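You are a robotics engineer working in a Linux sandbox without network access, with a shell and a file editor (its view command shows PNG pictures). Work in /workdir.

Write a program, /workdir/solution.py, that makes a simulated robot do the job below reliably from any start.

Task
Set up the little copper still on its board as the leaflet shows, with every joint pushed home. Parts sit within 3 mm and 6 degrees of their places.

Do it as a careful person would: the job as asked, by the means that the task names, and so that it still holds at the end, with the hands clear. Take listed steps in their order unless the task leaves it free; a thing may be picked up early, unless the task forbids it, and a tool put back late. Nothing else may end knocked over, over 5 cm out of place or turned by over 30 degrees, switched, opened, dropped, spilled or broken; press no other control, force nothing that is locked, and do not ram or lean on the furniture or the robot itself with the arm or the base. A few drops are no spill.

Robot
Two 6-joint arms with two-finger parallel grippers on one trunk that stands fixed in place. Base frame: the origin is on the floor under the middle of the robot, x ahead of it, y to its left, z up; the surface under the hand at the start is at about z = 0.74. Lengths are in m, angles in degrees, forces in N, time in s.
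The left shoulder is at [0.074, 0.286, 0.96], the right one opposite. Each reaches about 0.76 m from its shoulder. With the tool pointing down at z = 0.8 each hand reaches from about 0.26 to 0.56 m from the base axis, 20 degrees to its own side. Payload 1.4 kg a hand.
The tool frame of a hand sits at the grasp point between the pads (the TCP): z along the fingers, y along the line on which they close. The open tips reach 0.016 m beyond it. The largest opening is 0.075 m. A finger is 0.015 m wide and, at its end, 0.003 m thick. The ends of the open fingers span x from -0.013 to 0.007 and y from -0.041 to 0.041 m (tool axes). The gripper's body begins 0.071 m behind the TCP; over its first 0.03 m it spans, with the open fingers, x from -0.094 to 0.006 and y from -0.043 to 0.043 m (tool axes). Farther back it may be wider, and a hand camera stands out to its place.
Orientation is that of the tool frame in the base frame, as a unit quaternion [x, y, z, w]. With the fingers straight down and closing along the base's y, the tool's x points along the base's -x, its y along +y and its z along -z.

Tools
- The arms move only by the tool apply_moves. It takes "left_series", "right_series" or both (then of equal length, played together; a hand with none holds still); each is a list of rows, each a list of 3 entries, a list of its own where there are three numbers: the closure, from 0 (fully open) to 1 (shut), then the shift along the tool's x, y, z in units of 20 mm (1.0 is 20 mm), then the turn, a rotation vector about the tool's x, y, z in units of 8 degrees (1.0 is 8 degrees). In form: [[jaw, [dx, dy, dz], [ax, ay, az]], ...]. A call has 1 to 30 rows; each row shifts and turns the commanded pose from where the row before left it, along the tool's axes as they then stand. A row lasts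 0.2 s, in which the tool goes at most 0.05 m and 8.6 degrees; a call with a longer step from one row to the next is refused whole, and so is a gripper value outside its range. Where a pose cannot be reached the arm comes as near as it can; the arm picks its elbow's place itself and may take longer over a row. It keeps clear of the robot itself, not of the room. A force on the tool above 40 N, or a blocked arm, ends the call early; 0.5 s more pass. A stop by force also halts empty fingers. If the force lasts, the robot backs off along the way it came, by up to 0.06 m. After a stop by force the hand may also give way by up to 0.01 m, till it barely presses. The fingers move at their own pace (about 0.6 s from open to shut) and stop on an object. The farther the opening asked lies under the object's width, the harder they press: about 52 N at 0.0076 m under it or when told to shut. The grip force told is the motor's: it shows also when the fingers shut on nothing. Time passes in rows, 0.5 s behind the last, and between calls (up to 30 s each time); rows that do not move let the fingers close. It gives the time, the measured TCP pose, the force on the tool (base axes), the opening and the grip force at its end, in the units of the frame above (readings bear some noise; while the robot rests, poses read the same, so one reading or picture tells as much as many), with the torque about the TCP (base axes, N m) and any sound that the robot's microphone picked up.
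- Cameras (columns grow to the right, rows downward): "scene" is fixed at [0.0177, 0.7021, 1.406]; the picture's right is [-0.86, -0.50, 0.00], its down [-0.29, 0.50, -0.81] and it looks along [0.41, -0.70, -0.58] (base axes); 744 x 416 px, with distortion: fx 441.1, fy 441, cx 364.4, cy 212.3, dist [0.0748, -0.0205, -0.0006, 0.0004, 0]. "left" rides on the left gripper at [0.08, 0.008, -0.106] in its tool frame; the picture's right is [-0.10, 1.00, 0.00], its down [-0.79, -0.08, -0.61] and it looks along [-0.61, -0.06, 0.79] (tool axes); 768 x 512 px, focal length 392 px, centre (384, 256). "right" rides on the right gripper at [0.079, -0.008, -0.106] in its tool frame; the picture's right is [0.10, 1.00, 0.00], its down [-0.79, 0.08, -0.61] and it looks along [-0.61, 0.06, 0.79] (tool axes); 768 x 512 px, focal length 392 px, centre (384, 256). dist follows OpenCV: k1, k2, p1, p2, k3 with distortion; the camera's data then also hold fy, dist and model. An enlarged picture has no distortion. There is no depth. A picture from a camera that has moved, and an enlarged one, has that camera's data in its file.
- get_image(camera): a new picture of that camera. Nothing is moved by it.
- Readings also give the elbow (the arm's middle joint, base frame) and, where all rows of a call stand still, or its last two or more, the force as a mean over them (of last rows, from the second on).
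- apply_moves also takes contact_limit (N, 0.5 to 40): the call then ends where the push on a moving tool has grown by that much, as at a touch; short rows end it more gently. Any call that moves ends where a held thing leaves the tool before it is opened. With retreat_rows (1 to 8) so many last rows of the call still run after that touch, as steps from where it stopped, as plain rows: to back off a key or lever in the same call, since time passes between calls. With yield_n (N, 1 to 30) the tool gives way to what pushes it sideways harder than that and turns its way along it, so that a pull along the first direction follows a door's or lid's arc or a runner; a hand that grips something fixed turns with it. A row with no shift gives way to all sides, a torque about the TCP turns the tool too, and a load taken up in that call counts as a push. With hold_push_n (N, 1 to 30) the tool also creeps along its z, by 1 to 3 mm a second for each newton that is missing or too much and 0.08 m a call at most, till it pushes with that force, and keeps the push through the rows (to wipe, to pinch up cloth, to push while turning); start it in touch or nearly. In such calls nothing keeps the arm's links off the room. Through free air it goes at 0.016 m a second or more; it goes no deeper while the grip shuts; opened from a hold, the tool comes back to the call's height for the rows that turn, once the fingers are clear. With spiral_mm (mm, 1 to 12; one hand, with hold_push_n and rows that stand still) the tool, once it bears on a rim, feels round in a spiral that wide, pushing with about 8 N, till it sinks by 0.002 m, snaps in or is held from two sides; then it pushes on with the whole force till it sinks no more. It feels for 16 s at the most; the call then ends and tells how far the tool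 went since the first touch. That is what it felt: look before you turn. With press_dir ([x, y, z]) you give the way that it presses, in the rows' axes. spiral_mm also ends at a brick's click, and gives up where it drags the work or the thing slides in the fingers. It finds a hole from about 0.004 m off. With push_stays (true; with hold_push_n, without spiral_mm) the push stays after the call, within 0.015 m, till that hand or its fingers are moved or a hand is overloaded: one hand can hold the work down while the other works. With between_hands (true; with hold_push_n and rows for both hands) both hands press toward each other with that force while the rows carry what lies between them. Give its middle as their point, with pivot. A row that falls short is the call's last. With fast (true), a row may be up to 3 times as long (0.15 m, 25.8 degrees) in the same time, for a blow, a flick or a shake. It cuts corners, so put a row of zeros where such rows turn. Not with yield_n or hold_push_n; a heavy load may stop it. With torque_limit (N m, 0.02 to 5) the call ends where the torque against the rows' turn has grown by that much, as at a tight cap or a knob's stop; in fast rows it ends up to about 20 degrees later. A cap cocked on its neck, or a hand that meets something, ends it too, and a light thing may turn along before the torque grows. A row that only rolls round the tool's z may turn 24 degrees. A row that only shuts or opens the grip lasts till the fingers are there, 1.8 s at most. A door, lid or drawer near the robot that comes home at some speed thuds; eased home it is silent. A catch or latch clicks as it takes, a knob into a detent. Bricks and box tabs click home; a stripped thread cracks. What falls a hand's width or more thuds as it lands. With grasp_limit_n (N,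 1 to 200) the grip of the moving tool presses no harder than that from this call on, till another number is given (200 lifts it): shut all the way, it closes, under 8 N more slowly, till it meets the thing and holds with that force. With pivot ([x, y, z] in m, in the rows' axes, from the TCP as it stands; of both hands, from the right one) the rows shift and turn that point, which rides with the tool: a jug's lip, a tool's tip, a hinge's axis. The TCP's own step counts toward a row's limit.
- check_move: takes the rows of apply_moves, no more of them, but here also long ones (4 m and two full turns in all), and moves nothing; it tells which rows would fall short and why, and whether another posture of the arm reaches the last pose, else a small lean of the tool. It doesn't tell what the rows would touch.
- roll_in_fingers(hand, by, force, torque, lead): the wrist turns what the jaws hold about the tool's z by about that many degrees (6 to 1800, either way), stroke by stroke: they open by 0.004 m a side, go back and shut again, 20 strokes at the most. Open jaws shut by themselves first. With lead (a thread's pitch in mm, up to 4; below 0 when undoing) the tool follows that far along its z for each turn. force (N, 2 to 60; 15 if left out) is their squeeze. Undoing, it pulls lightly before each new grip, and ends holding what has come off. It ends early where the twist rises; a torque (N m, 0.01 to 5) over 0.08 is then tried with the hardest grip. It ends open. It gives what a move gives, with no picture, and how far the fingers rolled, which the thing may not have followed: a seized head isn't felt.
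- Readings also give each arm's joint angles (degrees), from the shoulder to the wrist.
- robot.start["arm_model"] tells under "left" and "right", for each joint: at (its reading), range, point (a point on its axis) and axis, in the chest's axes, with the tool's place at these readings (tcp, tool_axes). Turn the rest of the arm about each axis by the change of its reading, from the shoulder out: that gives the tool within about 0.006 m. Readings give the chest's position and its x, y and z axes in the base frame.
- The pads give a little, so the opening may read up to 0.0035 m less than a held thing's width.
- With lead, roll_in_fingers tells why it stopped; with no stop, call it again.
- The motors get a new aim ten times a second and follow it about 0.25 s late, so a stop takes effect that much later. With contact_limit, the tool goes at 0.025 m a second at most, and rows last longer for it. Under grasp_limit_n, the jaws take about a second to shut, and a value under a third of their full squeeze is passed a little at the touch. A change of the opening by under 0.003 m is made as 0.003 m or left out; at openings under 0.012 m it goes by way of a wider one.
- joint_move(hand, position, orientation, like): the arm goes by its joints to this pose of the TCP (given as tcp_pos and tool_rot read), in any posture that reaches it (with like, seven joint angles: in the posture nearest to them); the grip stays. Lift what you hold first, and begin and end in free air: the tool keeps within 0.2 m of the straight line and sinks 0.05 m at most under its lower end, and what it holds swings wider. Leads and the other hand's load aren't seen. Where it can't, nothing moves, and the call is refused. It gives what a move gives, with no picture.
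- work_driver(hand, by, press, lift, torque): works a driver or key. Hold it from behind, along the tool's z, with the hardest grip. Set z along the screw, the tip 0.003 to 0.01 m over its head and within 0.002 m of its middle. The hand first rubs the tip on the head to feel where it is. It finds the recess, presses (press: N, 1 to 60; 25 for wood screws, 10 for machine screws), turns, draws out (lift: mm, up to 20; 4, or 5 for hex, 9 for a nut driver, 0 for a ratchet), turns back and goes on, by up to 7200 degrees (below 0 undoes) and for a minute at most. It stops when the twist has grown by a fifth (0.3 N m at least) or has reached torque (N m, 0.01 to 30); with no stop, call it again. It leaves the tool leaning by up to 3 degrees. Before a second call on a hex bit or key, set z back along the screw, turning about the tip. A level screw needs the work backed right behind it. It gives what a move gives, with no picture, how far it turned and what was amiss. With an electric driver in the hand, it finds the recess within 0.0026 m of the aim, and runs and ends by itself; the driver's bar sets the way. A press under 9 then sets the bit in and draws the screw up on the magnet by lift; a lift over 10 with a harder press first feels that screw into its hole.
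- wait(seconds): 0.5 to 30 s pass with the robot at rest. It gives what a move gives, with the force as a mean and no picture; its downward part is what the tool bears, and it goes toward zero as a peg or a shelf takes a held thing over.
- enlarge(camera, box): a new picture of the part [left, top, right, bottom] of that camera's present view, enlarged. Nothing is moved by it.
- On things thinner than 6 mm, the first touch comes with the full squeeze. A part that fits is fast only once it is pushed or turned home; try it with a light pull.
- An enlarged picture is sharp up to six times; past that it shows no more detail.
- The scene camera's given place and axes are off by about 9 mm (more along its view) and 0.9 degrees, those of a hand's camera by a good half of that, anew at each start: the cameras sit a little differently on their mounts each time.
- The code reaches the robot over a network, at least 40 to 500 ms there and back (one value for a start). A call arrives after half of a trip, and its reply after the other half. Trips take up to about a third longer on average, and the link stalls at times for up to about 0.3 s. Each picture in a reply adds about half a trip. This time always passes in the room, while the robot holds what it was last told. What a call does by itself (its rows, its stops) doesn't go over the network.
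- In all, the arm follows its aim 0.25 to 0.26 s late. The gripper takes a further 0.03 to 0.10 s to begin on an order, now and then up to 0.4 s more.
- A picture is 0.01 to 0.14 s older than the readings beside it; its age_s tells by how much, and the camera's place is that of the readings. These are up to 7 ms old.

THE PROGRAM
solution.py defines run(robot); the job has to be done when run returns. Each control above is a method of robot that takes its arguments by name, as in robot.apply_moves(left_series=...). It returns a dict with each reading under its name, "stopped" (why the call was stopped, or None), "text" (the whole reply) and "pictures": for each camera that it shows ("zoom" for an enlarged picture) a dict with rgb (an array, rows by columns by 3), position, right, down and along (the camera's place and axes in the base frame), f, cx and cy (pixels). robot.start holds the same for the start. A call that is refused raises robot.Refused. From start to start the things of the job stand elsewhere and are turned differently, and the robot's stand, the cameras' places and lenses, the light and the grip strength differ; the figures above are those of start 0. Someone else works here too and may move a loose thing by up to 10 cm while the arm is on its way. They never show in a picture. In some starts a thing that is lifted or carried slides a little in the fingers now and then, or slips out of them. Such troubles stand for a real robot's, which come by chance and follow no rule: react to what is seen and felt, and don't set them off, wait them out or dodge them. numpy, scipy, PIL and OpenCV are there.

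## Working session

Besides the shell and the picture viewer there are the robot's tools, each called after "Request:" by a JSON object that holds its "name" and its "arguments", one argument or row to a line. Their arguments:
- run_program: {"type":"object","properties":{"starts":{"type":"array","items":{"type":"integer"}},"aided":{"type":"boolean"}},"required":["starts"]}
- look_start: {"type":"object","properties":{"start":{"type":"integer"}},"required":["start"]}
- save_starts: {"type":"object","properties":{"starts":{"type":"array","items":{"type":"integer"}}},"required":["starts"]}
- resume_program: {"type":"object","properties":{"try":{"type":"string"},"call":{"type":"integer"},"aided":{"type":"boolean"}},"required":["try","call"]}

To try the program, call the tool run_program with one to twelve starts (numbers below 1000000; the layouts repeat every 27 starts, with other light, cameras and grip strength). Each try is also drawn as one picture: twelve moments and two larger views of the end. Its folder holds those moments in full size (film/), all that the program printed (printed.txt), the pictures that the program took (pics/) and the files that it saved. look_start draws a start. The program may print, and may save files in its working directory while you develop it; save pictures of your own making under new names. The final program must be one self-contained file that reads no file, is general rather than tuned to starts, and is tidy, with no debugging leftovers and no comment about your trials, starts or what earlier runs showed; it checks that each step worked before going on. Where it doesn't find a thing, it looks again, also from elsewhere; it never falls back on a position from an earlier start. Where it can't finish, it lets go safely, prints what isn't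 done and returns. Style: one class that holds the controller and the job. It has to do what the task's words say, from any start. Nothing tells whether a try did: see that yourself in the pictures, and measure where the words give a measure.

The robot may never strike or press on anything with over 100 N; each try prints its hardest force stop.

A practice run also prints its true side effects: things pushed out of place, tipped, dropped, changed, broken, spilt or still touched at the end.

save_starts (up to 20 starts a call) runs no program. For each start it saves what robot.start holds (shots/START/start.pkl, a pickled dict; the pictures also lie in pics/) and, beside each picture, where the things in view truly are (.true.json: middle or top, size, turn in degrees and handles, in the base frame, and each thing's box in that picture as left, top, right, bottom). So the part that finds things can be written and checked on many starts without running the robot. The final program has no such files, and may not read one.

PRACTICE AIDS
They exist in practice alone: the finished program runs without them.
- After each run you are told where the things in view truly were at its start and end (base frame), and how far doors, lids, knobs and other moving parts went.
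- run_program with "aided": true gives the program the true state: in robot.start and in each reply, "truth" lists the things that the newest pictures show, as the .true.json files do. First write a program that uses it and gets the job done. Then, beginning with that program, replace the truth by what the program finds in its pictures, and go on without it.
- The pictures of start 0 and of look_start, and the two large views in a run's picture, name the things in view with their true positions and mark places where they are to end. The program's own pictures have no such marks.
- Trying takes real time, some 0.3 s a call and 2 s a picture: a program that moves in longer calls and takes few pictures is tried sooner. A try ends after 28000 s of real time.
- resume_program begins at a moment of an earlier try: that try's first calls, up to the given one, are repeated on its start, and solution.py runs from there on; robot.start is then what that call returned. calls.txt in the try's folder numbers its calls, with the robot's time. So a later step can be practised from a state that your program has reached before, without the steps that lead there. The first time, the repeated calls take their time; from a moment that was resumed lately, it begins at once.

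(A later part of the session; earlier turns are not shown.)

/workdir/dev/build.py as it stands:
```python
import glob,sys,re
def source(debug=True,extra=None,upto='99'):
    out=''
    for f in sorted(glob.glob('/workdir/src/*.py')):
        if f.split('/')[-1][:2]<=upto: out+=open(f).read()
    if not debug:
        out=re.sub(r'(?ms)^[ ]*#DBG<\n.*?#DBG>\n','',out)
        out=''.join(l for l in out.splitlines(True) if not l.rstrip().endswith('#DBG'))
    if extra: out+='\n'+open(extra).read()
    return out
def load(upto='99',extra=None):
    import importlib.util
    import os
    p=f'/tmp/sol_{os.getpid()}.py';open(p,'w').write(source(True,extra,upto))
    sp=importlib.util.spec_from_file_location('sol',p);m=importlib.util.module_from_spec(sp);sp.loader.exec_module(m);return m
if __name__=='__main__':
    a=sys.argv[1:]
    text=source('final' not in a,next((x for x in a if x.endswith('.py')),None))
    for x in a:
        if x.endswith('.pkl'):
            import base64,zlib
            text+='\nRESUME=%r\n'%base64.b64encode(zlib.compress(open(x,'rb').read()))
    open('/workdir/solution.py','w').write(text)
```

```bash
cd /workdir; cat src/80_class.py
```

```text
# ---------------------------------------------------------------- the controller

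class Trouble(Exception):
    """A step did not work and has to be tried anew."""


class StillBuilder:
    def __init__(self, robot):
        self.robot = robot
        self.random = np.random.default_rng(0)
        self.things = {}
        self.bulk = [("platform", standing(0, 0))]
        self.seated = []
        self.barred = []
        self.lost = set()
        self.retaken = []
        self.searching = True
        self.worker = None
        self.arms = {hand: Rec(hand=hand, sightings=[], spell=0, slopes=np.zeros((0, 18)), gain=np.zeros((0, 0)),
                               weights=np.zeros(0), tool=body(np.eye(4)), jaw=0.0, holds=None, grasp=None,
                               bears=False, failures=[]) for hand in SIDE}
        self.take_readings(robot.start)
        for hand, arm in self.arms.items():
            arm.command = arm.reading
            picture = (robot.start["pictures"] or {}).get(hand)  #DBG
            if not picture: continue  #DBG
            picture = robot.start["pictures"][hand]
            arm.mount, arm.focal = inverse(arm.reading) @ camera_pose(picture), picture["f"]

    # ------------------------------------------------------------ readings and plain moves

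    def call(self, control, **arguments):
        reply = getattr(self.robot, control)(**arguments)
        self.take_readings(reply)
        dbg_call(self, control, arguments, reply)  #DBG
        return reply

    def take_readings(self, reply):
        for hand, arm in self.arms.items():
            if reply.get(hand + "_tcp_pos") is not None:
                arm.reading = pose(Rotation.from_quat(reply[hand + "_tool_rot"]).as_matrix(), reply[hand + "_tcp_pos"])
                arm.q = np.delete(reply[hand + "_joint angles"], 2) * DEG
                arm.width = reply[hand + "_gripper_width"]
                arm.force = np.array(reply.get(hand + "_mean force") or reply[hand + "_contact_force"], float)
                self.predict(arm)

    def predict(self, arm):
        """Sets the tool, and what it holds, where the readings say they truly are."""
        arm.tool.pose = nudged(arm.reading, pose_error(arm, arm.q))
        if arm.holds:
            self.things[arm.holds].pose = arm.tool.pose @ self.things[arm.holds].mean

    def play(self, arm, poses, **limits):
        """Runs the hand through commanded poses, one a row. Gives the reason if it was stopped."""
        rows = rows_for(poses, arm.jaw)
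        for first in range(0, len(rows), 30):
            reply = self.call("apply_moves", **{arm.hand + "_series": rows[first:first + 30]}, **limits)
            arm.command = arm.reading if reply["stopped"] else poses[min(first + 30, len(rows))]
            self.check_grips("left the tool" in (reply["stopped"] or ""))
            if reply["stopped"]:
                return reply["stopped"]
        return None

    def check_grips(self, left=False):
        """Makes sure that a held part is still between the fingers."""
        for arm in self.arms.values():
            name = arm.holds
            if name and (left or arm.width < min(0.4 * arm.held_width, SHUT)):
                arm.holds, arm.spell = None, arm.spell + 1
                self.lose(name)
                raise Trouble(f"the {name} slipped out of the {arm.hand} hand")

    def slide(self, arm, tool, pace=0.012, touch=None):
        """Moves the tool straight to a true pose, or till it touches something with a force.

        That force is raised for a stretched arm, whose joints' friction reads as a strong push.
        """
        order, q, _ = order_for(arm, tool)
        lever = np.sin(np.clip(min(q[2], arm.q[2]) - ELBOW_SET, 20 * DEG, 60 * DEG)) / np.sin(60 * DEG)
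        limits = {"contact_limit": min(touch / lever, 25.0)} if touch else {}
        return self.play(arm, paced(np.array([arm.command, order]), pace, 1), **limits)

    def settle(self, arm, tool, tolerance=0.5 * MM):
        """In free air: takes up what the arm has come to rest short of a true pose."""
        for allowed in (tolerance,) * 3 + (tolerance + MM,) * 2:
            miss = difference(tool, arm.tool.pose)
            if norm(miss[:3]) < allowed and norm(miss[3:]) < 10 * allowed:
                break
            arm.command = arm.reading
            self.slide(arm, tool, touch=15 if norm(miss[:3]) > 5 * MM or allowed > tolerance else None)
        miss = difference(tool, arm.tool.pose)
        if norm(miss[:3]) > 5 * MM or norm(miss[3:]) > 3 * DEG:
            raise Trouble(f"the {arm.hand} hand did not get to its place")

    def open_to(self, arm, width, **limits):
        arm.jaw = float(np.clip(1 - width / FULL_OPENING, 0, 1))
        self.call("apply_moves", **{arm.hand + "_series": [[arm.jaw, [0, 0, 0], [0, 0, 0]]]}, **limits)

    # ------------------------------------------------------------ keeping clear

    def other(self, arm):
        return self.arms[OTHER[arm.hand]]

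    def holder(self):
        return next((arm for arm in self.arms.values() if arm.holds), None)

    def known(self, without=()):
        """The things that are taken to be where they were last seen."""
        return {name: thing for name, thing in self.things.items() if name not in [*without, *self.lost]}

    def lose(self, name):
        """Notes that a thing is not where it was; its last pose is kept as the place to search round."""
        self.lost.add(name)
        self.seated = [other for other in self.seated if other != name]

    def obstacles(self, without=()):
        held = [arm.holds for arm in self.arms.values()]
        return self.bulk + [(name, thing.pose) for name, thing in self.known([*without, *held]).items()]

    def around(self, arm):
        """The obstacles, with the other hand and what it holds among them."""
        other = self.other(arm)
        held = [(other.holds, self.things[other.holds].pose)] if other.holds else []
        return self.obstacles() + hand_pieces(other.tool.pose, other.width) + held

    def hazards(self):
        """The spaces in which things may lie unseen."""
        zones = [("haze", pose(position=self.things[name].pose[:3, 3])) for name in self.lost]
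        return zones + [("unknown", standing(0, 0))] * self.searching

    def gaps(self, arm, q, tools, opening, obstacles, load=None):
        """The least gap, for each posture, between the arm (with a load, given as points) and the things or itself."""
        own = hand_balls(opening)
        if load is not None:
            own = np.vstack([own, np.pad(load, ((0, 0), (0, 1)))])
        own, links = placed_balls(tools, own), link_balls(arm.hand, q)
        balls = np.concatenate([own, links[:, 5:]], 1)
        coarse = np.concatenate([own[:, :len(HAND_BALLS)], own[:, len(HAND_BALLS)::8]], 1)
        return np.min([gap_to_things(balls, obstacles), gap_to_table(balls), gap_between(coarse, links[:, :6]) - 5 * MM], 0)

    def gaps_to_other(self, arm, q, tools):
        """The least gap, for each posture, between the two arms with what they hold, less a margin."""
        other, balls = self.other(arm), []
        for one, angles, frames in ((arm, q, tools), (other, other.q[None], other.tool.pose[None])):
            balls.append(arm_balls(one.hand, angles, frames, one.width, 8))
            if one.holds:
                load = np.pad(self.load_of(one)[::6], ((0, 0), (0, 1)))
                balls[-1] = np.concatenate([balls[-1], placed_balls(frames, load)], 1)
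        return gap_between(*balls) - 8 * MM

    def load_of(self, arm):
        return apply(self.things[arm.holds].mean, shape_of(arm.holds).coarse) if arm.holds else None

    def clearance(self, arm, ends):
        """A test of postures for a way between two ends, near which the gaps may be as small as they are there.

        Gives None if the second end is not free.
        """
        load, groups = self.load_of(arm), [things for things in (self.obstacles(), self.hazards()) if things]

        def measure(q, tools):
            return np.array([self.gaps_to_other(arm, q, tools)] + [self.gaps(arm, q, tools, arm.width, things, load) for things in groups])

        def test(q):
            tools = true_tool(arm, q)
            wanted = (at_ends[:, None] - 2 * MM + 0.15 * norm(tools[:, None, :3, 3] - tips[:, :3, 3])).min(-1)
            return (measure(q, tools) >= np.minimum(wanted, 0.018)).all(0)

        tips = true_tool(arm, ends)
        at_ends = measure(ends, tips)
        return test if at_ends[:2, 1].min() > -3 * MM else None

    def heights(self, arm, q):
        """How high over the table the fingers and their load hang in postures."""
        points = np.vstack([finger_points(), self.load_of(arm)]) if arm.holds else finger_points()
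        return apply(true_tool(arm, q), points)[..., 2].min(-1) - TABLE_Z

    def low_way(self, arm, ends, test):
        """A way on which the held part goes round things, upright and low, so that little happens if it falls."""
        tips, share = true_tool(arm, ends), self.random.uniform(size=(400, 1))
        axes = true_tool(arm, ends[0] + share * (ends[1] - ends[0]))[:, :3, :3]
        ups = unit(tips[0, 2, :3] + share * (tips[1, 2, :3] - tips[0, 2, :3]))
        axes = turn(np.cross(dot(axes, ups[:, None]), UP)) @ axes
        places = tips[0, :3, 3] + share * (tips[1, :3, 3] - tips[0, :3, 3]) + self.random.normal(0, 0.07, (len(share), 3))
        places[:, 2] = TABLE_Z + self.random.choice(CARRY, len(share)) - (axes[:, 2] @ self.load_of(arm).T).min(1)
        plumb = displaced(arm.hand, ends[:, None], np.outer(np.arange(-0.15, 0.16, 0.02), UP))
        nodes = free_nodes(arm.hand, ends, [order_for(arm, pose(axes, places))[1], *plumb], test)
        return shortest_way(nodes, test, np.square(self.heights(arm, nodes)))

    def raised_way(self, arm, ends, test):
        """A way up, across and down; if that can be done, it crosses above the parts."""
        tips = true_tool(arm, ends)
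        wished = np.clip(CRUISE - self.heights(arm, ends), 0, norm(tips[1, :2, 3] - tips[0, :2, 3]))
        lifts = [sorted({0, low, low / 2, low + 0.04, low + 0.1, low + 0.16}) for low in wished]
        for pair in sorted(((a, b) for a in lifts[0] for b in lifts[1]),
                           key=lambda pair: sum(pair) + 9 * np.clip(wished - pair, 0, None).sum()):
            vias = displaced(arm.hand, ends, np.outer(pair, UP))
            q = through([ends[0], *vias, ends[1]])
            if reachable(arm.hand, vias).all() and test(q[::5]).all() and test(q).all():
                return q
        return None

    def any_way(self, arm, ends, test):
        """A way over random postures near the ends and near the folded arm."""
        offsets = self.random.uniform((-0.14, -0.14, -0.03), 0.14, (2, 80, 3)) * self.random.uniform(0.3, 1, (2, 80, 1))
        middles = (ends.sum(0) + FOLDED) / 3 + self.random.normal(0, (0.5, 0.35, 0.3, 0.3, 0.2, 0.4), (80, 6))
        nodes = free_nodes(arm.hand, ends, [*displaced(arm.hand, ends[:, None], offsets), middles], test)
        return shortest_way(nodes, test, np.ones(len(nodes)))

    def way(self, arm, goal):
        """Joint angles along a free way from where the arm is to the goal's, or None."""
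        ends = np.array([arm.q, goal])
        if test := self.clearance(arm, ends):
            for planner in [self.low_way] * bool(arm.holds) + [self.raised_way, self.any_way]:
                if (q := planner(arm, ends, test)) is not None:
                    dbg_way(self, arm, planner, q)  #DBG
                    return q
        return None

    def travel(self, arm, tool):
        """Takes the tool through free air to a true pose."""
        self.follow(arm, order_for(arm, tool)[1])
        log("sag", arm.holds, difference(arm.reading, arm.command) * np.repeat((1000, 1 / DEG), 3))  #DBG
        self.settle(arm, tool, 2.5 * MM)

    def follow(self, arm, goal):
        q = self.way(arm, goal)
        if q is None:
            raise Trouble(f"no free way for the {arm.hand} hand")
        poses = forward(arm.hand, q)[0]
        if self.play(arm, paced(np.concatenate([poses, poses[-1:]]), 0.02 if arm.holds else 0.035, 2)):
            raise Trouble(f"the {arm.hand} arm met something on its way")

    def park(self, arm):
        if norm(arm.q - PARKED) > 0.1:
            self.follow(arm, PARKED)

    # ------------------------------------------------------------ looking

    def view_of(self, arm, picture, carrier):
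        view, other = make_view(picture, carrier, arm.mount), self.other(arm)
        view.hidden = hand_mask(view, arm.width + MM * bool(arm.holds), 1.5 * MM)
        for ball in link_balls(other.hand, other.q):
            cover(view, view.hidden, ball[None, :3], 1.15 * ball[3])
        view.screens = [(name, frame, 2 * MM) for name, frame in hand_pieces(other.tool.pose, other.width) + self.bulk[:1]]
        return view

    def snap(self, arm):
        """A view of a hand's camera; its carrier is the tool, expected where the readings say."""
        picture = self.call("get_image", camera=arm.hand)["pictures"][arm.hand]
        arm.tool.mean, arm.tool.prior = arm.tool.pose.copy(), pose_doubt(arm, arm.q) + arm.bears * spread(2 * MM, 0.4 * DEG)
        return self.view_of(arm, picture, arm.tool)

    def close_up(self, arm, view, points):
        """An enlarged view of the points, or None if they do not show."""
        pixels, depth = project(view, points)
        pixels = pixels[(depth > 0.03) & (pixels > 0).all(1) & (pixels < view.size).all(1)]
        if len(pixels) < 3:
            return None
        half = np.maximum(np.ptp(pixels, axis=0) / 2 + 8, (64, 43))
        middle = (pixels.min(0) + pixels.max(0)) / 2
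        box = np.clip(np.r_[middle - half, middle + half], 0, np.tile(view.size, 2))
        picture = self.call("enlarge", camera=arm.hand, box=[int(v) for v in box])["pictures"]["zoom"]
        return self.view_of(arm, picture, arm.tool)

    def look(self, arms, focus=None):
        """Takes pictures (also enlarged ones of the focus points) and brings hands and things into line with them."""
        views, resting = [self.snap(arm) for arm in arms], self.known()
        self.check_grips()
        fit(views, resting, (6, 4, 3, 2))
        close = [] if focus is None else [self.close_up(arm, view, focus) for arm, view in zip(arms, views)]
        close = [view for view in close if view is not None]
        support = fit(views + close, resting, (6, 4, 3, 2, 1.5, 1.5) if close else (1.5, 1.2))
        for arm in arms:
            share = backing(support, arm.holds)[1] if arm.holds else 1.0
            if share < 0.62 and self.find_in_hand(arm, views, close, share):
                support = fit(views + close, resting, (6, 4, 3, 2, 1.5, 1.5))
        for k, arm in enumerate(arms):
            length, share = backing({key: v for key, v in support.items() if key[0] == k and key[1] != arm.holds})
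            if length > 150 and share > 0.4 and not arm.bears:
                arm.sightings = arm.sightings[-70:] + [sighting(arm.q, arm.spell, arm.reading, arm.tool)]
                learn_faults(arm)
        dbg_look(self, arms, views + close, resting, support)  #DBG
        self.remember(resting, support)
        return views + close, support

    def remember(self, things, support):
        """Makes the fitted poses the ones to expect, and notes which things were not where they should be."""
        for name, thing in things.items():
            length, share = backing(support, name)
            if name in [arm.holds for arm in self.arms.values()]:
                if share > 0.35:
                    thing.mean, thing.prior = inverse(thing.parent.pose) @ thing.pose, thing.cov + GRIP_DRIFT
            elif thing.parent is None:
                if length > 100 and share < 0.3:
                    self.lose(name)
                    thing.pose = thing.mean.copy()
                elif length > 20:
                    step = difference(thing.pose, thing.mean) * (1, 1, 0, 0, 0, 1)
                    thing.mean = nudged(thing.mean, step) if is_level(thing.mean) else thing.pose.copy()
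                    thing.prior = table_doubt(thing.mean, 0.7 * MM, 0.7 * DEG)
        for arm in self.arms.values():
            if not arm.bears:
                self.predict(arm)

    def find_in_hand(self, arm, views, close, share):
        """Searches for a part that may have slid or turned between the pads. Gives whether a pose shows a better share."""
        name, thing, tool = arm.holds, self.things[arm.holds], arm.tool.pose
        pivot = pose(position=apply(thing.mean, arm.grasp.middle[None])[0])
        turns = np.mgrid[-12:13:12, -48:49:8, 0:1].reshape(3, -1).T * DEG
        slides = np.mgrid[-16:17:2, 0:1, -8:19:2].reshape(3, -1).T * MM
        frames = tool @ pivot @ pose(turn(turns)) @ inverse(pivot) @ thing.mean
        shifts = np.tile(slides @ tool[:3, :3].T, (len(turns), 1, 1))
        axes, others = np.kron(np.eye(2), tool[:3, :3]), self.known([name])
        doubt, costs = axes @ GRIP_DOUBT @ axes.T, 0.1 * norm(turns)[:, None] + 2 * norm(slides)
        finds = [try_place(views, name, frame, others, doubt) for frame in hunt(views, name, frames, shifts, 8, costs)]
        if close:
            finds = [try_place(views + close, name, find.pose, others, doubt) for find in finds]
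        unmoved = try_place(views + close, name, thing.pose, others, doubt)
        best = best_of([unmoved] + [altered(find, support=find.support - 0.05) for find in finds])
        log("in hand", name, " ".join("%.2f/%.0f" % (f.support, f.length) for f in [unmoved] + finds), difference(inverse(tool) @ best.pose, thing.mean) * np.repeat((1000, 1 / DEG), 3))  #DBG
        if best.support < max(share + 0.03, 0.35):
            return False
        thing.pose, thing.mean, thing.prior = best.pose, inverse(tool) @ best.pose, GRIP_DOUBT
        return True

    def vantage(self, arm, point, rises, ranges, worth, tries=25):
        """A true tool pose, clear of everything, from which the camera sees the point well."""
        count, uniform = 4000, self.random.uniform
        rise, far = uniform(*rises, count) * DEG, uniform(*ranges, count)
        where = np.c_[uniform(-0.45, 0.45, count), uniform(-0.48, -0.3, count), np.ones(count)]
        facing = tool_axes(bearing(arm.hand, point)[0] + uniform(-2, 2, count), np.pi / 2 - rise - 16 * DEG, uniform(-0.5, 0.5, count))
        eye = point - far[:, None] * unit(np.einsum("nij,nj->ni", facing @ arm.mount[:3, :3], where))
        tools = pose(facing, eye - facing @ arm.mount[:3, 3])
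        _, q, room = order_for(arm, tools)
        costs = strain(q, room) + 2 * far + 0.15 * norm(q - arm.q) + 0.3 * abs(where[:, 0])
        order = [k for k in np.argsort(costs)[:600] if np.isfinite(costs[k])]
        best, obstacles = (np.inf, None), self.obstacles() + self.hazards()
        for some in np.array_split(self.random.permutation(order), 20):
            if len(some) and tries > 0:
                gaps = np.minimum(self.gaps(arm, q[some], tools[some], arm.width, obstacles),
                                  self.gaps_to_other(arm, q[some], tools[some]) - 0.01)
                for k in some[gaps > 0.015][:4]:
                    tries -= 1
                    best = min(best, (costs[k] - worth(self.sketch(arm, tools[k])), tools[k]), key=lambda pair: pair[0])
        return best[1]

    def sketch(self, arm, tool):
        """The view, without a picture, that a hand's camera would have from a pose."""
        blank = {"rgb": np.zeros((64, 96, 3), np.uint8), "f": arm.focal / 8, "cx": 48, "cy": 32}
        return self.view_of(arm, blank, body(tool))

    def shown_share(self, view, name, frame, zone=None):
        """The share of a thing's edges, of those near the points zone if given, that nothing hides in the view."""
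        others = [(n, thing.pose, 0.0) for n, thing in self.known([name]).items()]
        bare = altered(view, screens=[], hidden=0 * view.hidden, f=view.f / 4)
        lengths = []
        for edges in (visible_edges(view, name, frame, others), visible_edges(bare, name, frame)):
            near = 1 if zone is None else norm(apply(frame, edges.points)[:, None] - zone).min(1, initial=9) < 0.02
            lengths.append((edges.lengths * edges.trust * near).sum())
        return lengths[0] / (lengths[1] + 1e-6)
```

```bash
cd /workdir; cat src/82_survey.py src/70_find.py
```

```text
    # ------------------------------------------------------------ finding the things

    def calibrate_mount(self, arm):
        """Measures how the camera sits on the hand, from where the fingers show in its picture."""
        view = make_view(self.call("get_image", camera=arm.hand)["pictures"][arm.hand], None)
        view.hidden[int(0.77 * view.size[1]):] = 1
        fingers = {name: body(frame) for name, frame in hand_pieces(np.eye(4), arm.width)[:2]}
        doubt = spread(3.5 * MM, 0.4 * DEG) + np.outer(*[np.r_[6 * MM * arm.mount[:3, 2], 0, 0, 0]] * 2)
        fits = [(0.5, arm.mount)]
        for shift in np.mgrid[-6:7:4, -6:7:4, -18:19:6].reshape(3, -1).T * MM:
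            view.carrier = body(arm.mount, doubt)
            view.carrier.pose = arm.mount @ pose(position=shift)
            fits.append((backing(fit([view], fingers, (8, 6, 5, 4, 3, 2, 2, 1.5)))[1], view.carrier.pose))
        log("mount", arm.hand, max(f[0] for f in fits), difference(max(fits, key=lambda pair: pair[0])[1], arm.mount) * 1000)  #DBG
        arm.mount = max(fits, key=lambda pair: pair[0])[1]

    def survey_view(self, arm, x, y, z, heading, tilt):
        """Takes a view from a pose, given for the left hand. The view keeps its own carrier and readings."""
        side = SIDE[arm.hand]
        q, _ = backward(arm.hand, pose(tool_axes(side * heading * DEG, tilt * DEG), (x, side * y, z)))
        self.follow(arm, q)
        view = self.snap(arm)
        view.carrier = body(arm.tool.pose, arm.tool.prior)
        view.arm, view.q, view.reading = arm, arm.q, arm.reading
        return view

    def adjust(self, views, reaches):
        """Fits survey views and the things found so far, and learns the arms' errors from them."""
        for arm in self.arms.values():
            arm.sightings = [s for s in arm.sightings if s.spell >= 0]
        support = fit(views, self.things, reaches)
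        for k, view in enumerate(views):
            length, share = backing({key: v for key, v in support.items() if key[0] == k})
            view.good = length > 200 and share > 0.45
            if view.good:
                view.arm.sightings.append(sighting(view.q, -1, view.reading, view.carrier))
        for arm in self.arms.values():
            learn_faults(arm)
            self.predict(arm)
        for view in views:
            expected = nudged(view.reading, pose_error(view.arm, view.q))
            view.carrier.mean, view.carrier.prior = expected, 2 * pose_doubt(view.arm, view.q)
            if not view.good:
                view.carrier.pose = expected.copy()
        return support

    def survey(self):
        """Looks over the whole table with both hands' cameras."""
        views = []
        for arm in self.arms.values():
            self.park(self.other(arm))
            self.calibrate_mount(arm)
            self.open_to(arm, 0.0, grasp_limit_n=10)
            views += [self.survey_view(arm, *place) for place in SURVEY]
        return views

    def find_board(self, views):
        """Finds the board while the cameras' poses are still in doubt, and corrects them by it."""
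        low, best = np.array([0.12, -0.6]), Rec(support=0.0)
        for _, frame in likely_places(table_share(views, low, (160, 300), []), low, "board", np.eye(4), 4):
            trial = Rec(views=[altered(view, carrier=body(view.carrier.pose, view.carrier.prior)) for view in views],
                        board=on_table(frame, 0.02, 8 * DEG))
            showing = [view for view in trial.views if self.shown_share(view, "board", frame) > 0.4]
            for view in showing:
                aim(view, {"board": trial.board}, 50, 4)
            if showing:
                trial.support = backing(fit(showing, {"board": trial.board}, (12, 10, 8, 6, 4, 3, 2, 1.5)))[1]
                best = max(best, trial, key=lambda t: t.support)
        if best.support < 0.4:
            raise Trouble("the board is not to be seen")
        self.things["board"] = best.board
        for view, fitted in zip(views, best.views):
            view.carrier.pose = fitted.carrier.pose
        self.adjust(views, (3, 2, 1.5))

    def accept(self, finds, least):
        """Takes over, the best first, the finds that show well enough and lie where nothing else does."""
        log("finds", " ".join("%s %.2f(%.0f)" % (f.name[:5], f.support, lean_of(f.pose) / DEG) for f in sorted(finds, key=lambda find: -find.support)[:16]))  #DBG
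        for find in sorted(finds, key=lambda find: -find.support):
            others = [(name, thing.pose) for name, thing in self.known().items()]
            if find.support > least and find.name not in self.known() and not overlaps(find.name, find.pose, others) \
                    and not any(encloses(*other, middle_of(find.name, find.pose)) for other in others):
                self.put_on_record(find.name, on_table(find.pose, 5 * MM, 4 * DEG))

    def put_on_record(self, name, thing):
        """Notes a thing's new place; the parts that sit on it have gone along."""
        old, self.things[name] = self.things.get(name), thing
        self.lost.discard(name)
        for other, child in list(self.things.items()):
            if old is not None and child.parent is old:
                self.put_on_record(other, body(thing.pose @ child.mean, child.prior, thing))

    def in_holder(self, views):
        """The best find of the neck in its holder, which may have been seen the wrong way round."""
        places = self.things["pipe holder"].pose @ pose(rot(2, (0, np.pi))) @ NECK_IN_HOLDER
        return best_of(try_place(views, "neck", place, {}) for place in places)

    def put_in_holder(self):
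        holder = self.things["pipe holder"]
        self.put_on_record("neck", body(holder.pose @ NECK_IN_HOLDER, spread(0.4 * MM, 0.4 * DEG), holder))

    def find_things(self, views):
        """Finds all the things in the survey's views; each round corrects the cameras' poses for the next."""
        self.find_board(views)
        for least in (0.33, 0.36, 0.36):
            wanted = [(name, np.eye(4)) for name in [*PARTS, *FIXTURES] if name not in [*self.things, "neck"]]
            self.accept(search(views, wanted, self.things), least)
            if "pipe holder" in self.things and "neck" not in self.things:
                self.things["pipe holder"] = on_table(self.in_holder(views).pose @ inverse(NECK_IN_HOLDER), 5 * MM, 4 * DEG)
                self.put_in_holder()
            for view in views:
                if not view.good:
                    aim(view, self.things, 12, 2)
            support = self.adjust(views, (6, 4, 3, 2, 1.5))
            log("shares", " ".join("%s %.0f/%.2f" % (n[:5], *backing(support, n)) for n in self.things))  #DBG
            self.things = {name: thing for name, thing in self.things.items() if all(np.greater(backing(support, name), (300, 0.35)))}
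        self.remember(self.things, support)
        self.find_bulk(views)
        self.searching = False
        dbg_survey(self, views)  #DBG

    def find_bulk(self, views):
        """Finds the edge of the arms' platform, and the leaflet and the bottles from where they hide the table."""
        frames, shifts = pose(rot(2, np.arange(-4, 4.1, 0.5) * DEG), (0, 0, TABLE_Z)), np.outer(np.arange(-20, 21, 2) * MM, X)
        platform = hunt(views, "platform", frames, np.tile(shifts, (len(frames), 1, 1)), 1)[0]
        log("platform", platform[:2, 3] * 1000, yaw_of(platform) / DEG)  #DBG
        low, others = np.array([0.5, -0.8]), [(name, thing.pose) for name, thing in self.things.items()]
        self.bulk, share = [("platform", platform)], table_share(views, low, (125, 400), others)
        for name, sought, levels in (("leaflet", "leaflet", 1), ("bottles", "bottle", 3)):
            for score, frame in likely_places(share[:levels], low, sought, np.eye(4), 5):
                if score > 0.2 and frame[0, 3] > 0.62 and not overlaps(sought, frame, self.obstacles(), 0.02):
                    self.bulk.append((name, frame))
                    log("bulk", name, "%.2f" % score, frame[:2, 3], round(yaw_of(frame) / DEG))  #DBG
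                    break

    # ------------------------------------------------------------ finding a thing again

    def shown_spots(self, view, spots):
        """Which of the spots on the table a view shows."""
        hidden = view.hidden.copy()
        for name, frame, *_ in view.screens + [(name, thing.pose) for name, thing in self.known(["board"]).items()]:
            cover(view, hidden, apply(frame, shape_of(name).coarse))
        pixels, depth = project(view, spots)
        return in_picture(altered(view, hidden=hidden), pixels, depth) * np.minimum(0.35 / abs(depth), 1)

    def new_views(self, point, ranges, worth, views, focus=None):
        """Looks at a point from a side that the views so far lack. Gives a wide view, and a close one of the focus."""
        arm = min(self.arms.values(), key=lambda arm: bearing(arm.hand, point)[1] - 0.08 * (arm is self.worker) + bool(arm.holds))
        eyes = np.reshape([lens_of(view)[:3, 3] for view in views], (-1, 3))
        self.park(self.other(arm))
        self.open_to(arm, 0.0, grasp_limit_n=10)
        tool = self.vantage(arm, point, (25, 75), ranges,
                            lambda view: 4 * worth(view) + 12 * norm(eyes - lens_of(view)[:3, 3]).min(initial=0.15))
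        if tool is None:
            return []
        self.travel(arm, tool)
        return [altered(view, carrier=body(arm.tool.pose), slack=arm.tool.cov + spread(0.3 * MM, 0.08 * DEG))
                for view in self.look([arm], focus)[0]]

    def refind(self, name):
        """Finds a thing that is lost or missing; meanwhile the hands keep high, since it may lie anywhere."""
        self.searching = True
        try:
            for arm in self.arms.values():
                self.rise(arm)
            finds = [find for find in self.look_round(name) if find.support > 0.4]
        finally:
            self.searching = False
        if not finds:
            raise Trouble(NOT_SEEN.format(name))
        self.note(best_of(finds))
        log("REFOUND", name, self.things[name].pose[:3, 3] * 1000, "lean %.0f" % (lean_of(self.things[name].pose) / DEG), dbg_truth(self, name))  #DBG

    def look_round(self, name):
        """Looks for a thing round its last place first, then farther and farther off. Gives the finds examined."""
        spots = np.array([(x, y, TABLE_Z + 0.01) for x in np.arange(0.17, 0.8, 0.03) for y in np.arange(-0.66, 0.67, 0.03)])
        hope, views, examined = np.full(len(spots), 0.015), [], []
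        if name in self.things:
            hope += np.exp(-np.square(norm((spots - self.things[name].pose[:3, 3])[:, :2]) / 0.11))
        for count in range(1, 17):
            point = spots[(np.exp(-np.square(norm(spots[:, None] - spots) / 0.08)) @ hope).argmax()]
            new = self.new_views(point, (0.26, 0.5), lambda view: self.shown_spots(view, spots) @ hope / hope.sum(), views)
            hope *= 1 - 0.55 * (self.shown_spots(new[0], spots) if new else norm(spots - point) < 0.1)
            views += new
            if len(views) > 2 and (count < 6 or count % 2 == 0):
                tried = [(find.name, find.pose) for find in examined]
                finds = [find for find in self.seek(name, views, count < 6) if not overlaps(name, find.pose, tried, 2 * MM)]
                examined += [self.examine(best_of(finds))] if finds else []
                if examined and examined[-1].support > 0.52:
                    break
        return examined

    def likely(self, finds, known):
        """The finds that show fairly well and lie on their seats or where nothing else does."""
        others = [(name, thing.pose) for name, thing in known.items() if name != "pipe holder"]
        log("finds", " ".join("%.2f(%.0f)" % (f.support, lean_of(f.pose) / DEG) for f in sorted(finds, key=lambda find: -find.support)[:12]))  #DBG
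        return [find for find in finds if find.support > 0.3 and height_of(find.name, find.pose) > -6 * MM
                and (norm(self.off_seat(find)[:3]) < 5 * MM or not overlaps(find.name, find.pose, others))]

    def seek(self, name, views, thorough):
        """Tries a thing in its old place, on its seat and all over the table; if thorough, also on other things near by."""
        known = self.known(self.seated if name == "board" else ())
        finds = search(views, [(name, rest) for rest in resting_poses(name)], known)
        if name in PARTS and finds:
            finds += hunt_fallen(views, name, middle_of(name, best_of(finds).pose), 0.016, known)
        if name in self.things:
            finds.append(try_place(views, name, self.things[name].pose, known, LOOSE_DOUBT if name in PARTS else None))
        if name == "neck" and "pipe holder" in known:
            finds.append(self.in_holder(views))
        if self.has_base(name):
            finds.append(self.on_seat(name, views))
        if thorough and name in PARTS and name in self.things and max(find.support for find in finds) < 0.6:
            finds += hunt_fallen(views, name, middle_of(name, self.things[name].pose), 0.072, known)
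        return self.likely(finds, known)

    def examine(self, find):
        """Looks closely at a find from three sides. Gives what fits best there."""
        name, views, middle = find.name, [], middle_of(find.name, find.pose)
        points = middle + (shape_of(name).radius + 0.01) * BALL
        for _ in range(3):
            views += self.new_views(middle, (0.22, 0.42), lambda view: self.shown_share(view, name, find.pose), views, points)
        known = self.known(self.seated if name == "board" else ())
        wide = [view for view in views if view.f < 1.2 * self.arms["left"].focal]
        finds = [try_place(wide, name, find.pose, known, find.doubt)]
        if name in PARTS:
            finds += hunt_fallen(wide, name, middle, 0.02, known)
        finds = [try_place(views, name, other.pose, known, other.doubt, 6) for other in finds]
        dbg_examined(self, views, best_of(finds))  #DBG
        return best_of(self.likely(finds, known) or [altered(find, support=0.0)])

    def has_base(self, name):
        return name in PARTS and set(bases_of(name)) <= {"board", *self.seated}

    def off_seat(self, find):
        """The step from a part's seat to where it was found; a long one if the seat is not there yet."""
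        return difference(find.pose, self.aligned(find.name, find.pose)) if self.has_base(find.name) else np.ones(6)

    def note(self, find):
        """Records where a thing was found: home on its base, askew on it, in its holder or lying loose."""
        name, frame, off, holder = find.name, find.pose, self.off_seat(find), self.known().get("pipe holder")
        if norm(off[:2]) < 0.02 and -5 * MM < off[2] < PARTS[name].over:
            doubt = spread(0.5 * MM, 0.3 * DEG) if is_home(off) else SEAT_DOUBT
            self.put_on_record(name, body(frame, doubt, self.things[PARTS[name].base]))
            self.seated += [name] * (is_home(off) and name not in self.seated)
        elif name == "neck" and holder and is_home(difference(frame, holder.pose @ NECK_IN_HOLDER) / 2.5):
            self.put_in_holder()
        else:
            self.put_on_record(name, on_table(levelled(name, frame), 3 * MM, 3 * DEG))


# ---------------------------------------------------------------- searching the table

# Poses from which the left hand surveys the table, mirrored for the right: x, y, z, heading, tilt.
SURVEY = [(0.29, 0.51, 0.95, -20, 5), (0.29, 0.32, 0.95, -40, -5), (0.45, 0.25, 0.95, -70, 0), (0.33, 0.10, 0.98, -25, 10),
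          (0.31, 0.09, 0.98, 50, -5), (0.47, 0.10, 0.95, -20, 20), (0.53, 0.23, 0.95, 10, 25), (0.45, 0.46, 0.95, -10, 10),
          (0.46, 0.40, 0.95, 80, 5), (0.39, 0.47, 0.95, 90, -5), (0.27, 0.30, 0.97, 75, 0)]
CELL = 4 * MM
LEVELS = np.arange(3, 84, 9) * MM


def table_share(views, low, cells, known):
    """For a grid of levels over the table: in what share of the views the bare table shows through each cell."""
    total = np.zeros((len(LEVELS), cells[1], cells[0], 2), np.float32)
    x, y = np.meshgrid(low[0] + CELL * np.arange(cells[0]), low[1] + CELL * np.arange(cells[1]))
    for view in views:
        hidden = view.hidden.copy()
        for name, frame, *_ in view.screens + known:
            if in_sight(view, name, frame):
                cover(view, hidden, apply(frame, shape_of(name).coarse))
        layers = np.dstack([view.table * (1 - hidden), 1 - hidden]).astype(np.float32)
        for k, level in enumerate(LEVELS):
            pixels, depth = project(view, np.stack([x, y, 0 * x + TABLE_Z + level], -1))
            weight = np.where(depth > 0.05, 0.16 / np.maximum(depth, 0.3) ** 2, 0)[..., None]
            total[k] += weight * cv2.remap(layers, np.clip(pixels, -9, 9000).astype(np.float32), None, cv2.INTER_LINEAR)
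    return (total[..., 0] + 0.1) / (total[..., 1] + 0.2)


def likely_places(share, low, name, rest, count):
    """The poses, resting like rest, at which a thing would cover no table and have table round it; the best first."""
    shape = shape_of(name)
    span = 2 * np.pi / (SYMMETRY.get(name, np.inf) if is_level(rest) else 1)
    yaws = np.linspace(0, span, max(1, int(span / (10 * DEG))), endpoint=False)
    if name == "leaflet":
        yaws = np.arange(-110, -69, 2) * DEG
    half = int((norm(apply(rest, shape.coarse)[:, :2]).max() + 0.014) / CELL)
    levels = LEVELS[LEVELS < apply(rest, shape.coarse)[:, 2].max()][:len(share)]
    z, y, x = np.meshgrid(levels, *[CELL * np.arange(-half, half + 1)] * 2, indexing="ij")
    gap = distance(shape, apply(inverse(rest), np.stack([x, y, z], -1).reshape(-1, 3))).reshape(x.shape)
    inside, shell = gap < 1.5 * MM, (gap > 4 * MM) & (gap < 13 * MM)
    kernel = np.float32(shell / shell.sum() - 1.3 * inside / inside.sum())
    scores = []
    for yaw in yaws:
        turning = cv2.getRotationMatrix2D((half, half), -yaw / DEG, 1)
        scores.append(sum(cv2.filter2D(layer, -1, cv2.warpAffine(k, turning, k.shape), borderType=cv2.BORDER_REPLICATE)
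                          for layer, k in zip(share, kernel)))
    scores, found = np.array(scores), []
    for _ in range(count):
        k, row, column = np.unravel_index(scores.argmax(), scores.shape)
        place = standing(low[0] + CELL * column, low[1] + CELL * row, yaws[k]) @ rest
        found.append((scores[k, row, column], place))
        alike = abs(wrap((yaws - yaws[k]) * 2 * np.pi / (span or 1))) < 1.0
        scores[alike, max(row - 4, 0):row + 5, max(column - 4, 0):column + 5] = -9
    return found


def is_level(frame):
    return abs(frame[2, 2]) > 0.9998


def table_doubt(frame, shift, yaw):
    """The doubt about a thing on the table; how a toppled one leans is not known well."""
    return spread(shift, 0.15 * DEG, 0.25 * MM, yaw) if is_level(frame) else spread(shift, yaw / 2, shift / 3, yaw)


def on_table(frame, shift=1.0 * MM, yaw=1.0 * DEG):
    return body(frame, table_doubt(frame, shift, yaw))


def middle_of(name, frame):
    return apply(frame, shape_of(name).middle[None])[..., 0, :]


def height_of(name, frame):
    """How high over the table a thing's lowest point is."""
    return apply(frame, shape_of(name).skin)[:, 2].min() - TABLE_Z


def grounded(name, frame):
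    return shifted(frame, -height_of(name, frame) * UP)


def levelled(name, frame):
    """The pose made exact if it is nearly that of a thing standing on the table, or upside down on it."""
    level = grounded(name, pose(swing(frame[:3, 2], np.sign(frame[2, 2]) * UP) @ frame[:3, :3], frame[:3, 3]))
    return level if abs(frame[2, 2]) > np.cos(3 * DEG) and abs(level[2, 3] - frame[2, 3]) < 2 * MM else frame


def is_home(off):
    """Whether a part that is off its seat by this step counts as home."""
    return bool(norm(off[:2]) < 2.5 * MM and abs(off[2]) < 2.5 * MM and norm(off[3:]) < 4.5 * DEG)


def points_of(name, frame):
    """A thing's surface as balls without radius."""
    return np.pad(apply(frame, shape_of(name).coarse), ((0, 0), (0, 1)))


def overlaps(name, frame, things, depth=6 * MM):
    """Whether a thing at a pose would lie in one of the things, which are (name, pose) pairs."""
    own = points_of(name, frame)
    return any(min(gap_to_things(own, [other]), gap_to_things(points_of(*other), [(name, frame)])) < -depth
               or norm(own.mean(0) - points_of(*other).mean(0)) < 2 * depth for other in things)


def encloses(name, frame, point):
    """Whether a point lies well within a thing's bounds."""
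    shape = shape_of(name)
    return bool(np.all(abs(apply(inverse(frame), point[None])[0] - shape.middle) < np.multiply((0.35, 0.35, 0.5), shape.high - shape.low)))


def best_views(views, name, frame, count):
    """The views that show most of a thing."""
    points, sizes = apply(frame, shape_of(name).coarse[::3]), []
    for view in views:
        pixels, depth = project(view, points)
        sizes.append(in_picture(view, pixels, depth).mean() ** 2 / max(depth.mean(), 0.2))
    return [views[k] for k in np.argsort(sizes)[::-1][:count] if sizes[k]]


def try_place(views, name, frame, known, doubt=None, count=4):
    """Fits a thing near a pose; the cameras give by no more than their slack. Gives a find: its pose and how well it shows."""
    views = [altered(view, carrier=body(view.carrier.pose, view.slack)) for view in best_views(views, name, frame, count)]
    thing = on_table(frame, 0.01, 15 * DEG) if doubt is None else body(frame, doubt)
    length, share = backing(fit(views, {name: thing}, (7, 6, 5, 4, 3, 2, 1.5), known) if views else {})
    return Rec(name=name, pose=thing.pose, doubt=doubt, length=length, support=share * min(1.0, length / 120))


def best_of(finds):
    """The find that shows best; one that shows little of the thing counts for less, an upright one for more."""
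    return max(finds, key=lambda find: (find.support + 0.03 * (find.pose[2, 2] > 0.99)) * find.length ** 0.15)


def hunt(views, name, frames, shifts, count, costs=0.0):
    """Of the poses that the frames take when each is moved by its row of shifts: the few unlike ones that fit best."""
    scores = sum((shift_scores(view, name, frames, shifts) / len(views) for view in views), np.zeros(shifts.shape[:2])) - costs
    shape, found = shape_of(name), []
    marks = apply(frames, shape.middle + np.outer((-1, 1), shape.radius * unit(UP + (name in SYMMETRY))))
    marks = marks[:, None] + shifts[:, :, None]
    for _ in range(count):
        best = np.unravel_index(scores.argmax(), scores.shape)
        found.append(shifted(frames[best[0]], shifts[best]))
        scores[norm(marks - marks[best]).max(-1) < min(0.25 * shape.radius, 8 * MM)] = -9
    return found


def hunt_fallen(views, name, middle, reach, known):
    """Finds of a part that lies, turned any way, on the table or on the known things within reach of a point."""
    steps, half = int(reach / CELL), int((reach + shape_of(name).radius) / CELL) + 2
    cells = np.moveaxis(np.mgrid[-half:half + 1, -half:half + 1, 0:55], 0, -1) * CELL + (*middle[:2], TABLE_Z)
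    balls = np.pad(cells, [(0, 0)] * 3 + [(0, 1)])[..., None, :]
    solid = gap_to_things(balls, [(other, thing.pose) for other, thing in known.items()]) < CELL / 2
    relief = np.float32(np.where(solid, cells[..., 2], TABLE_Z).max(-1))
    grid = np.mgrid[-steps:steps + 1, -steps:steps + 1].reshape(2, -1).T
    reliefs = [relief] + [cv2.erode(relief, np.ones((3, 3)))] * bool(np.ptp(relief))
    shifts = []
    for points in apply(attitudes(name), shape_of(name).coarse):
        x, y = np.moveaxis(grid[:, None] + np.int32(np.round(points[:, :2] / CELL)) + half, -1, 0)
        shifts.append(np.vstack([np.c_[middle[:2] + CELL * grid, (ground[x, y] - points[:, 2]).max(1)] for ground in reliefs]))
    frames = hunt(best_views(views, name, pose(position=middle), 3), name, attitudes(name), np.array(shifts), 6 + steps)
    return [try_place(views, name, frame, known, LOOSE_DOUBT) for frame in frames]


def search(views, wanted, known, middle=(0.5, 0.0), reach=(0.38, 0.76), count=4):
    """Looks in the views for things, given as (name, resting pose). Gives the finds."""
    low, cells = np.subtract(middle, reach), np.int32(2 * np.array(reach) / CELL)
    others = [(name, thing.pose) for name, thing in known.items()]
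    share, finds = table_share(views, low, cells, others), []
    for name, rest in wanted:
        for score, frame in likely_places(share, low, name, rest, count):
            if score > 0.0 and not overlaps(name, frame, others, 10 * MM):
                finds.append(try_place(views, name, frame, known))
    return finds
```

```bash
cd /workdir; grep -h "=====" runs/021_start32/log.txt | tail -1; grep -h "=====" runs/021_start33/log.txt | tail -1; grep -h "===== dome" runs/021_start31/log.txt; grep -h "===== thermo" runs/020_start6/log.txt runs/019_start6/log.txt; python3 dev/build.py runs/021_start32/state_thermometer.pkl; wc solution.py; cat dev/sum.sh dev/l.sh
```

```text
[732 1351s] ===== thermometer (resume at call 732)
[774 1080s] ===== thermometer (resume at call 774)
[632 931s] ===== dome (resume at call 632)
[644 928s] ===== thermometer (resume at call 644)
[660 945s] ===== thermometer (resume at call 660)
   2665   18128 3831158 solution.py
#!/bin/bash
# sum.sh run [width]: troubles and notable events of all starts of a run
for d in /workdir/runs/$1_*; do echo "== $(basename $d) $(tail -1 $d/log.txt | cut -c1-60)"
grep -E "TROUBLE|REFOUND|Traceback|Error|passed its limit|blocked|out of reach|heard| plan \w+ \w+ (hand|table)" $d/log.txt | sed -E 's/ +/ /g; s/\[ /[/g; s/call apply_moves//; s/stopped: stopped in //; s/ grasp \[.*goal/ goal/; s/out of reach, approached as far as the arm can//' | cut -c1-${2:-150} | head -${3:-14}; done
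#!/bin/bash
# l.sh run part [pattern]
awk -v p="$2" '/=====/{on=($4==p)} on' /workdir/runs/$1/log.txt | grep -E "${3:-.}" | sed -E 's/ +/ /g; s/\[ /[/g; s/stopped: stopped in //; s/the force on the tool changed.*/touch/' | cut -c1-${W:-200}
```

Request:
{"name": "resume_program", "arguments": {
  "try": "021_start32",
  "call": 732,
  "aided": true
}}

```text
start 32: the program ran to its end; ended at 1660 s after 134 calls; force stops 0; side effects: none; picture: runs/022_start32/film.png
truly, at the start (base frame, m): still board middle [0.43, -0.038, 0.754], turned -75.0 degrees; spirit burner middle [0.216, -0.014, 0.758], turned -88.0 degrees; iron furnace middle [0.297, 0.289, 0.766], turned 166.0 degrees; copper boiler middle [0.417, 0.506, 0.778], turned -78.0 degrees; herb sieve middle [0.399, 0.179, 0.756], turned 20.0 degrees; copper dome middle [0.435, 0.329, 0.77], turned 55.0 degrees; tasting cup middle [0.374, -0.519, 0.761], turned 75.0 degrees; tub stand middle [0.238, -0.297, 0.772], turned -97.0 degrees; cooling tub middle [0.404, -0.244, 0.778], turned 101.0 degrees; copper worm middle [0.292, -0.488, 0.781], turned 160.0 degrees; swan neck middle [0.44, -0.373, 0.782], turned 162.0 degrees; thermometer middle [0.205, -0.197, 0.752], turned 62.0 degrees; thermometer holder middle [0.28, -0.425, 0.749], turned -90.0 degrees; pipe holder middle [0.441, -0.373, 0.759], turned 162.0 degrees
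truly, at the end (base frame, m): still board middle [0.43, -0.038, 0.754], turned -75.0 degrees; spirit burner middle [0.413, 0.025, 0.775], turned -58.0 degrees; iron furnace middle [0.413, 0.025, 0.784], turned 135.0 degrees; copper boiler middle [0.414, 0.025, 0.838], turned -149.0 degrees; copper dome middle [0.413, 0.025, 0.898], turned 10.0 degrees; tasting cup middle [0.448, -0.101, 0.779], turned 132.0 degrees; tub stand middle [0.447, -0.1, 0.79], turned -75.0 degrees; cooling tub middle [0.447, -0.1, 0.852], turned 120.0 degrees; copper worm middle [0.447, -0.1, 0.867], turned -133.0 degrees; swan neck middle [0.431, -0.038, 0.932], turned -75.0 degrees; thermometer middle [0.419, 0.003, 0.968], turned -11.0 degrees; thermometer holder middle [0.28, -0.425, 0.749], turned -90.0 degrees; pipe holder middle [0.441, -0.373, 0.759], turned 162.0 degrees
The still is set up.
advance the thermometer is not where it was; advance the fingers met something on their way to the thermometer
```

```bash
cd /workdir; W=220 dev/l.sh 022_start32 "" "plan|TROUBLE|REFOUND|gripped|released|on the pads" | head -30; grep -E "plan|TROUBLE|REFOUND|gripped|released|on the pads" runs/022_start32/log.txt | cut -c1-220; python3 dev/build.py runs/021_start33/state_thermometer.pkl
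```

```text
[732 0s] plan thermometer right seat cost 1.52 grasp [ 0.   0.  18.5] w 30 pad [-3.  0.  6.] tilt 35 q [ 37.  45. 113.  55.  91.  -2.] -> [  56.   35.   70.   67.  124. -101.] goal [0.42 0.   0.96] lean 1
[736 1372s] TROUBLE advance the thermometer is not where it was
[760 1432s] REFOUND thermometer [ 156.28 -249.46  763.85] lean 180 TRUE(760) thermometer rel [ 135.08 -318.83] z [ 0. 24.] tilt 180 yaw -138.0 est [ 136.19 -319.62] lean 180.0
[760 1432s] plan thermometer right table cost 9.43 grasp [0. 0. 5.] w 6 pad [-3.  0. 12.] tilt 40 q [ 23.  42. 127.  50.  87.   2.] -> [ -1.  31. 141. -44.  89.  -1.] goal [ 0.47 -0.3   0.75] lean 90
[770 1463s] TROUBLE advance the fingers met something on their way to the thermometer
[772 1468s] plan thermometer right table cost 12.81 grasp [0. 0. 5.] w 6 pad [-3.  0. 12.] tilt 40 q [  0.  39. 133.  45.  77.  15.] -> [ -1.  31. 141. -44.  89.  -1.] goal [ 0.47 -0.3   0.75] lean 90
[789 1509s] gripped thermometer width 4.4 of 6.4 [-1.1   0.56  1.32 -0.21  8.85  2.75]
[791 1511s] on the pads [-3.  0. 12.] -> [-2.63  0.08 13.67]
[791 1511s] plan thermometer right table cost 7.99 grasp [0. 0. 5.] w 6 pad [-2.63  0.08 13.67] tilt 38 q [  0.  39. 124.  51.  77.  15.] -> [  0.  32. 143. -48.  90.   0.] goal [ 0.47 -0.3   0.75] lean 90
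[800 1539s] plan thermometer right seat cost 1.26 grasp [ 0.   0.  18.5] w 30 pad [-3.  0.  9.] tilt 5 q [-0. 61. 61. 61. 89. -0.] -> [ 37.   8. 143. -58.  83.  -1.] goal [0.42 0.   0.96] lean 1
[809 1556s] gripped thermometer width 28.4 of 30.0 [-0.13  0.44 -0.11 -0.19 -0.16 -3.33]
[811 1558s] on the pads [-3.  0.  9.] -> [-3.58  0.02  8.99]
[811 1558s] plan thermometer right seat cost 1.12 grasp [ 0.   0.  18.5] w 30 pad [-3.58  0.02  8.99] tilt 4 q [-1. 59. 59. 65. 89.  1.] -> [ 37.   7. 143. -56.  83.  -1.] goal [0.42 0.   0.96] lean 1
[856 1629s] released off [ 0.06 -0.32 -0.01] [-0.37  0.36 -0.3 ] TRUE(856) thermometer rel [-42.45  -0.01] z [216. 240.] tilt 0 yaw -11.0 est [-42.39   0.33] lean 0.1
```

Request:
{"name": "resume_program", "arguments": {
  "try": "021_start33",
  "call": 774,
  "aided": true
}}

```text
start 33: the program ran to its end; ended at 1306 s after 127 calls; force stops 0; side effects: none; picture: runs/023_start33/film.png
truly, at the start (base frame, m): still board middle [0.397, 0.16, 0.754], turned -172.0 degrees; spirit burner middle [0.512, 0.47, 0.758], turned 137.0 degrees; iron furnace middle [0.337, 0.345, 0.766], turned 0.0 degrees; copper boiler middle [0.533, 0.334, 0.778], turned -81.0 degrees; herb sieve middle [0.61, 0.517, 0.756], turned 75.0 degrees; copper dome middle [0.483, 0.586, 0.77], turned -57.0 degrees; tasting cup middle [0.507, -0.362, 0.761], turned -134.0 degrees; tub stand middle [0.613, 0.069, 0.772], turned -50.0 degrees; cooling tub middle [0.551, -0.059, 0.778], turned -87.0 degrees; copper worm middle [0.322, -0.175, 0.781], turned -55.0 degrees; swan neck middle [0.494, -0.182, 0.782], turned 175.0 degrees; thermometer middle [0.741, -0.068, 0.752], turned -163.0 degrees; thermometer holder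 middle [0.38, -0.275, 0.749], turned -90.0 degrees; pipe holder middle [0.494, -0.182, 0.759], turned 175.0 degrees
truly, at the end (base frame, m): still board middle [0.397, 0.16, 0.754], turned -172.0 degrees; spirit burner middle [0.462, 0.169, 0.775], turned 94.0 degrees; iron furnace middle [0.461, 0.169, 0.784], turned -28.0 degrees; copper boiler middle [0.462, 0.169, 0.838], turned -103.0 degrees; copper dome middle [0.462, 0.169, 0.898], turned -109.0 degrees; tasting cup middle [0.333, 0.152, 0.779], turned -67.0 degrees; tub stand middle [0.333, 0.151, 0.79], turned 8.0 degrees; cooling tub middle [0.333, 0.152, 0.852], turned -54.0 degrees; copper worm middle [0.333, 0.152, 0.867], turned -16.0 degrees; swan neck middle [0.397, 0.16, 0.932], turned -172.0 degrees; thermometer middle [0.44, 0.166, 0.968], turned 131.0 degrees
The still is set up.
advance the thermometer has slid in the fingers; advance the thermometer is not where it was
```

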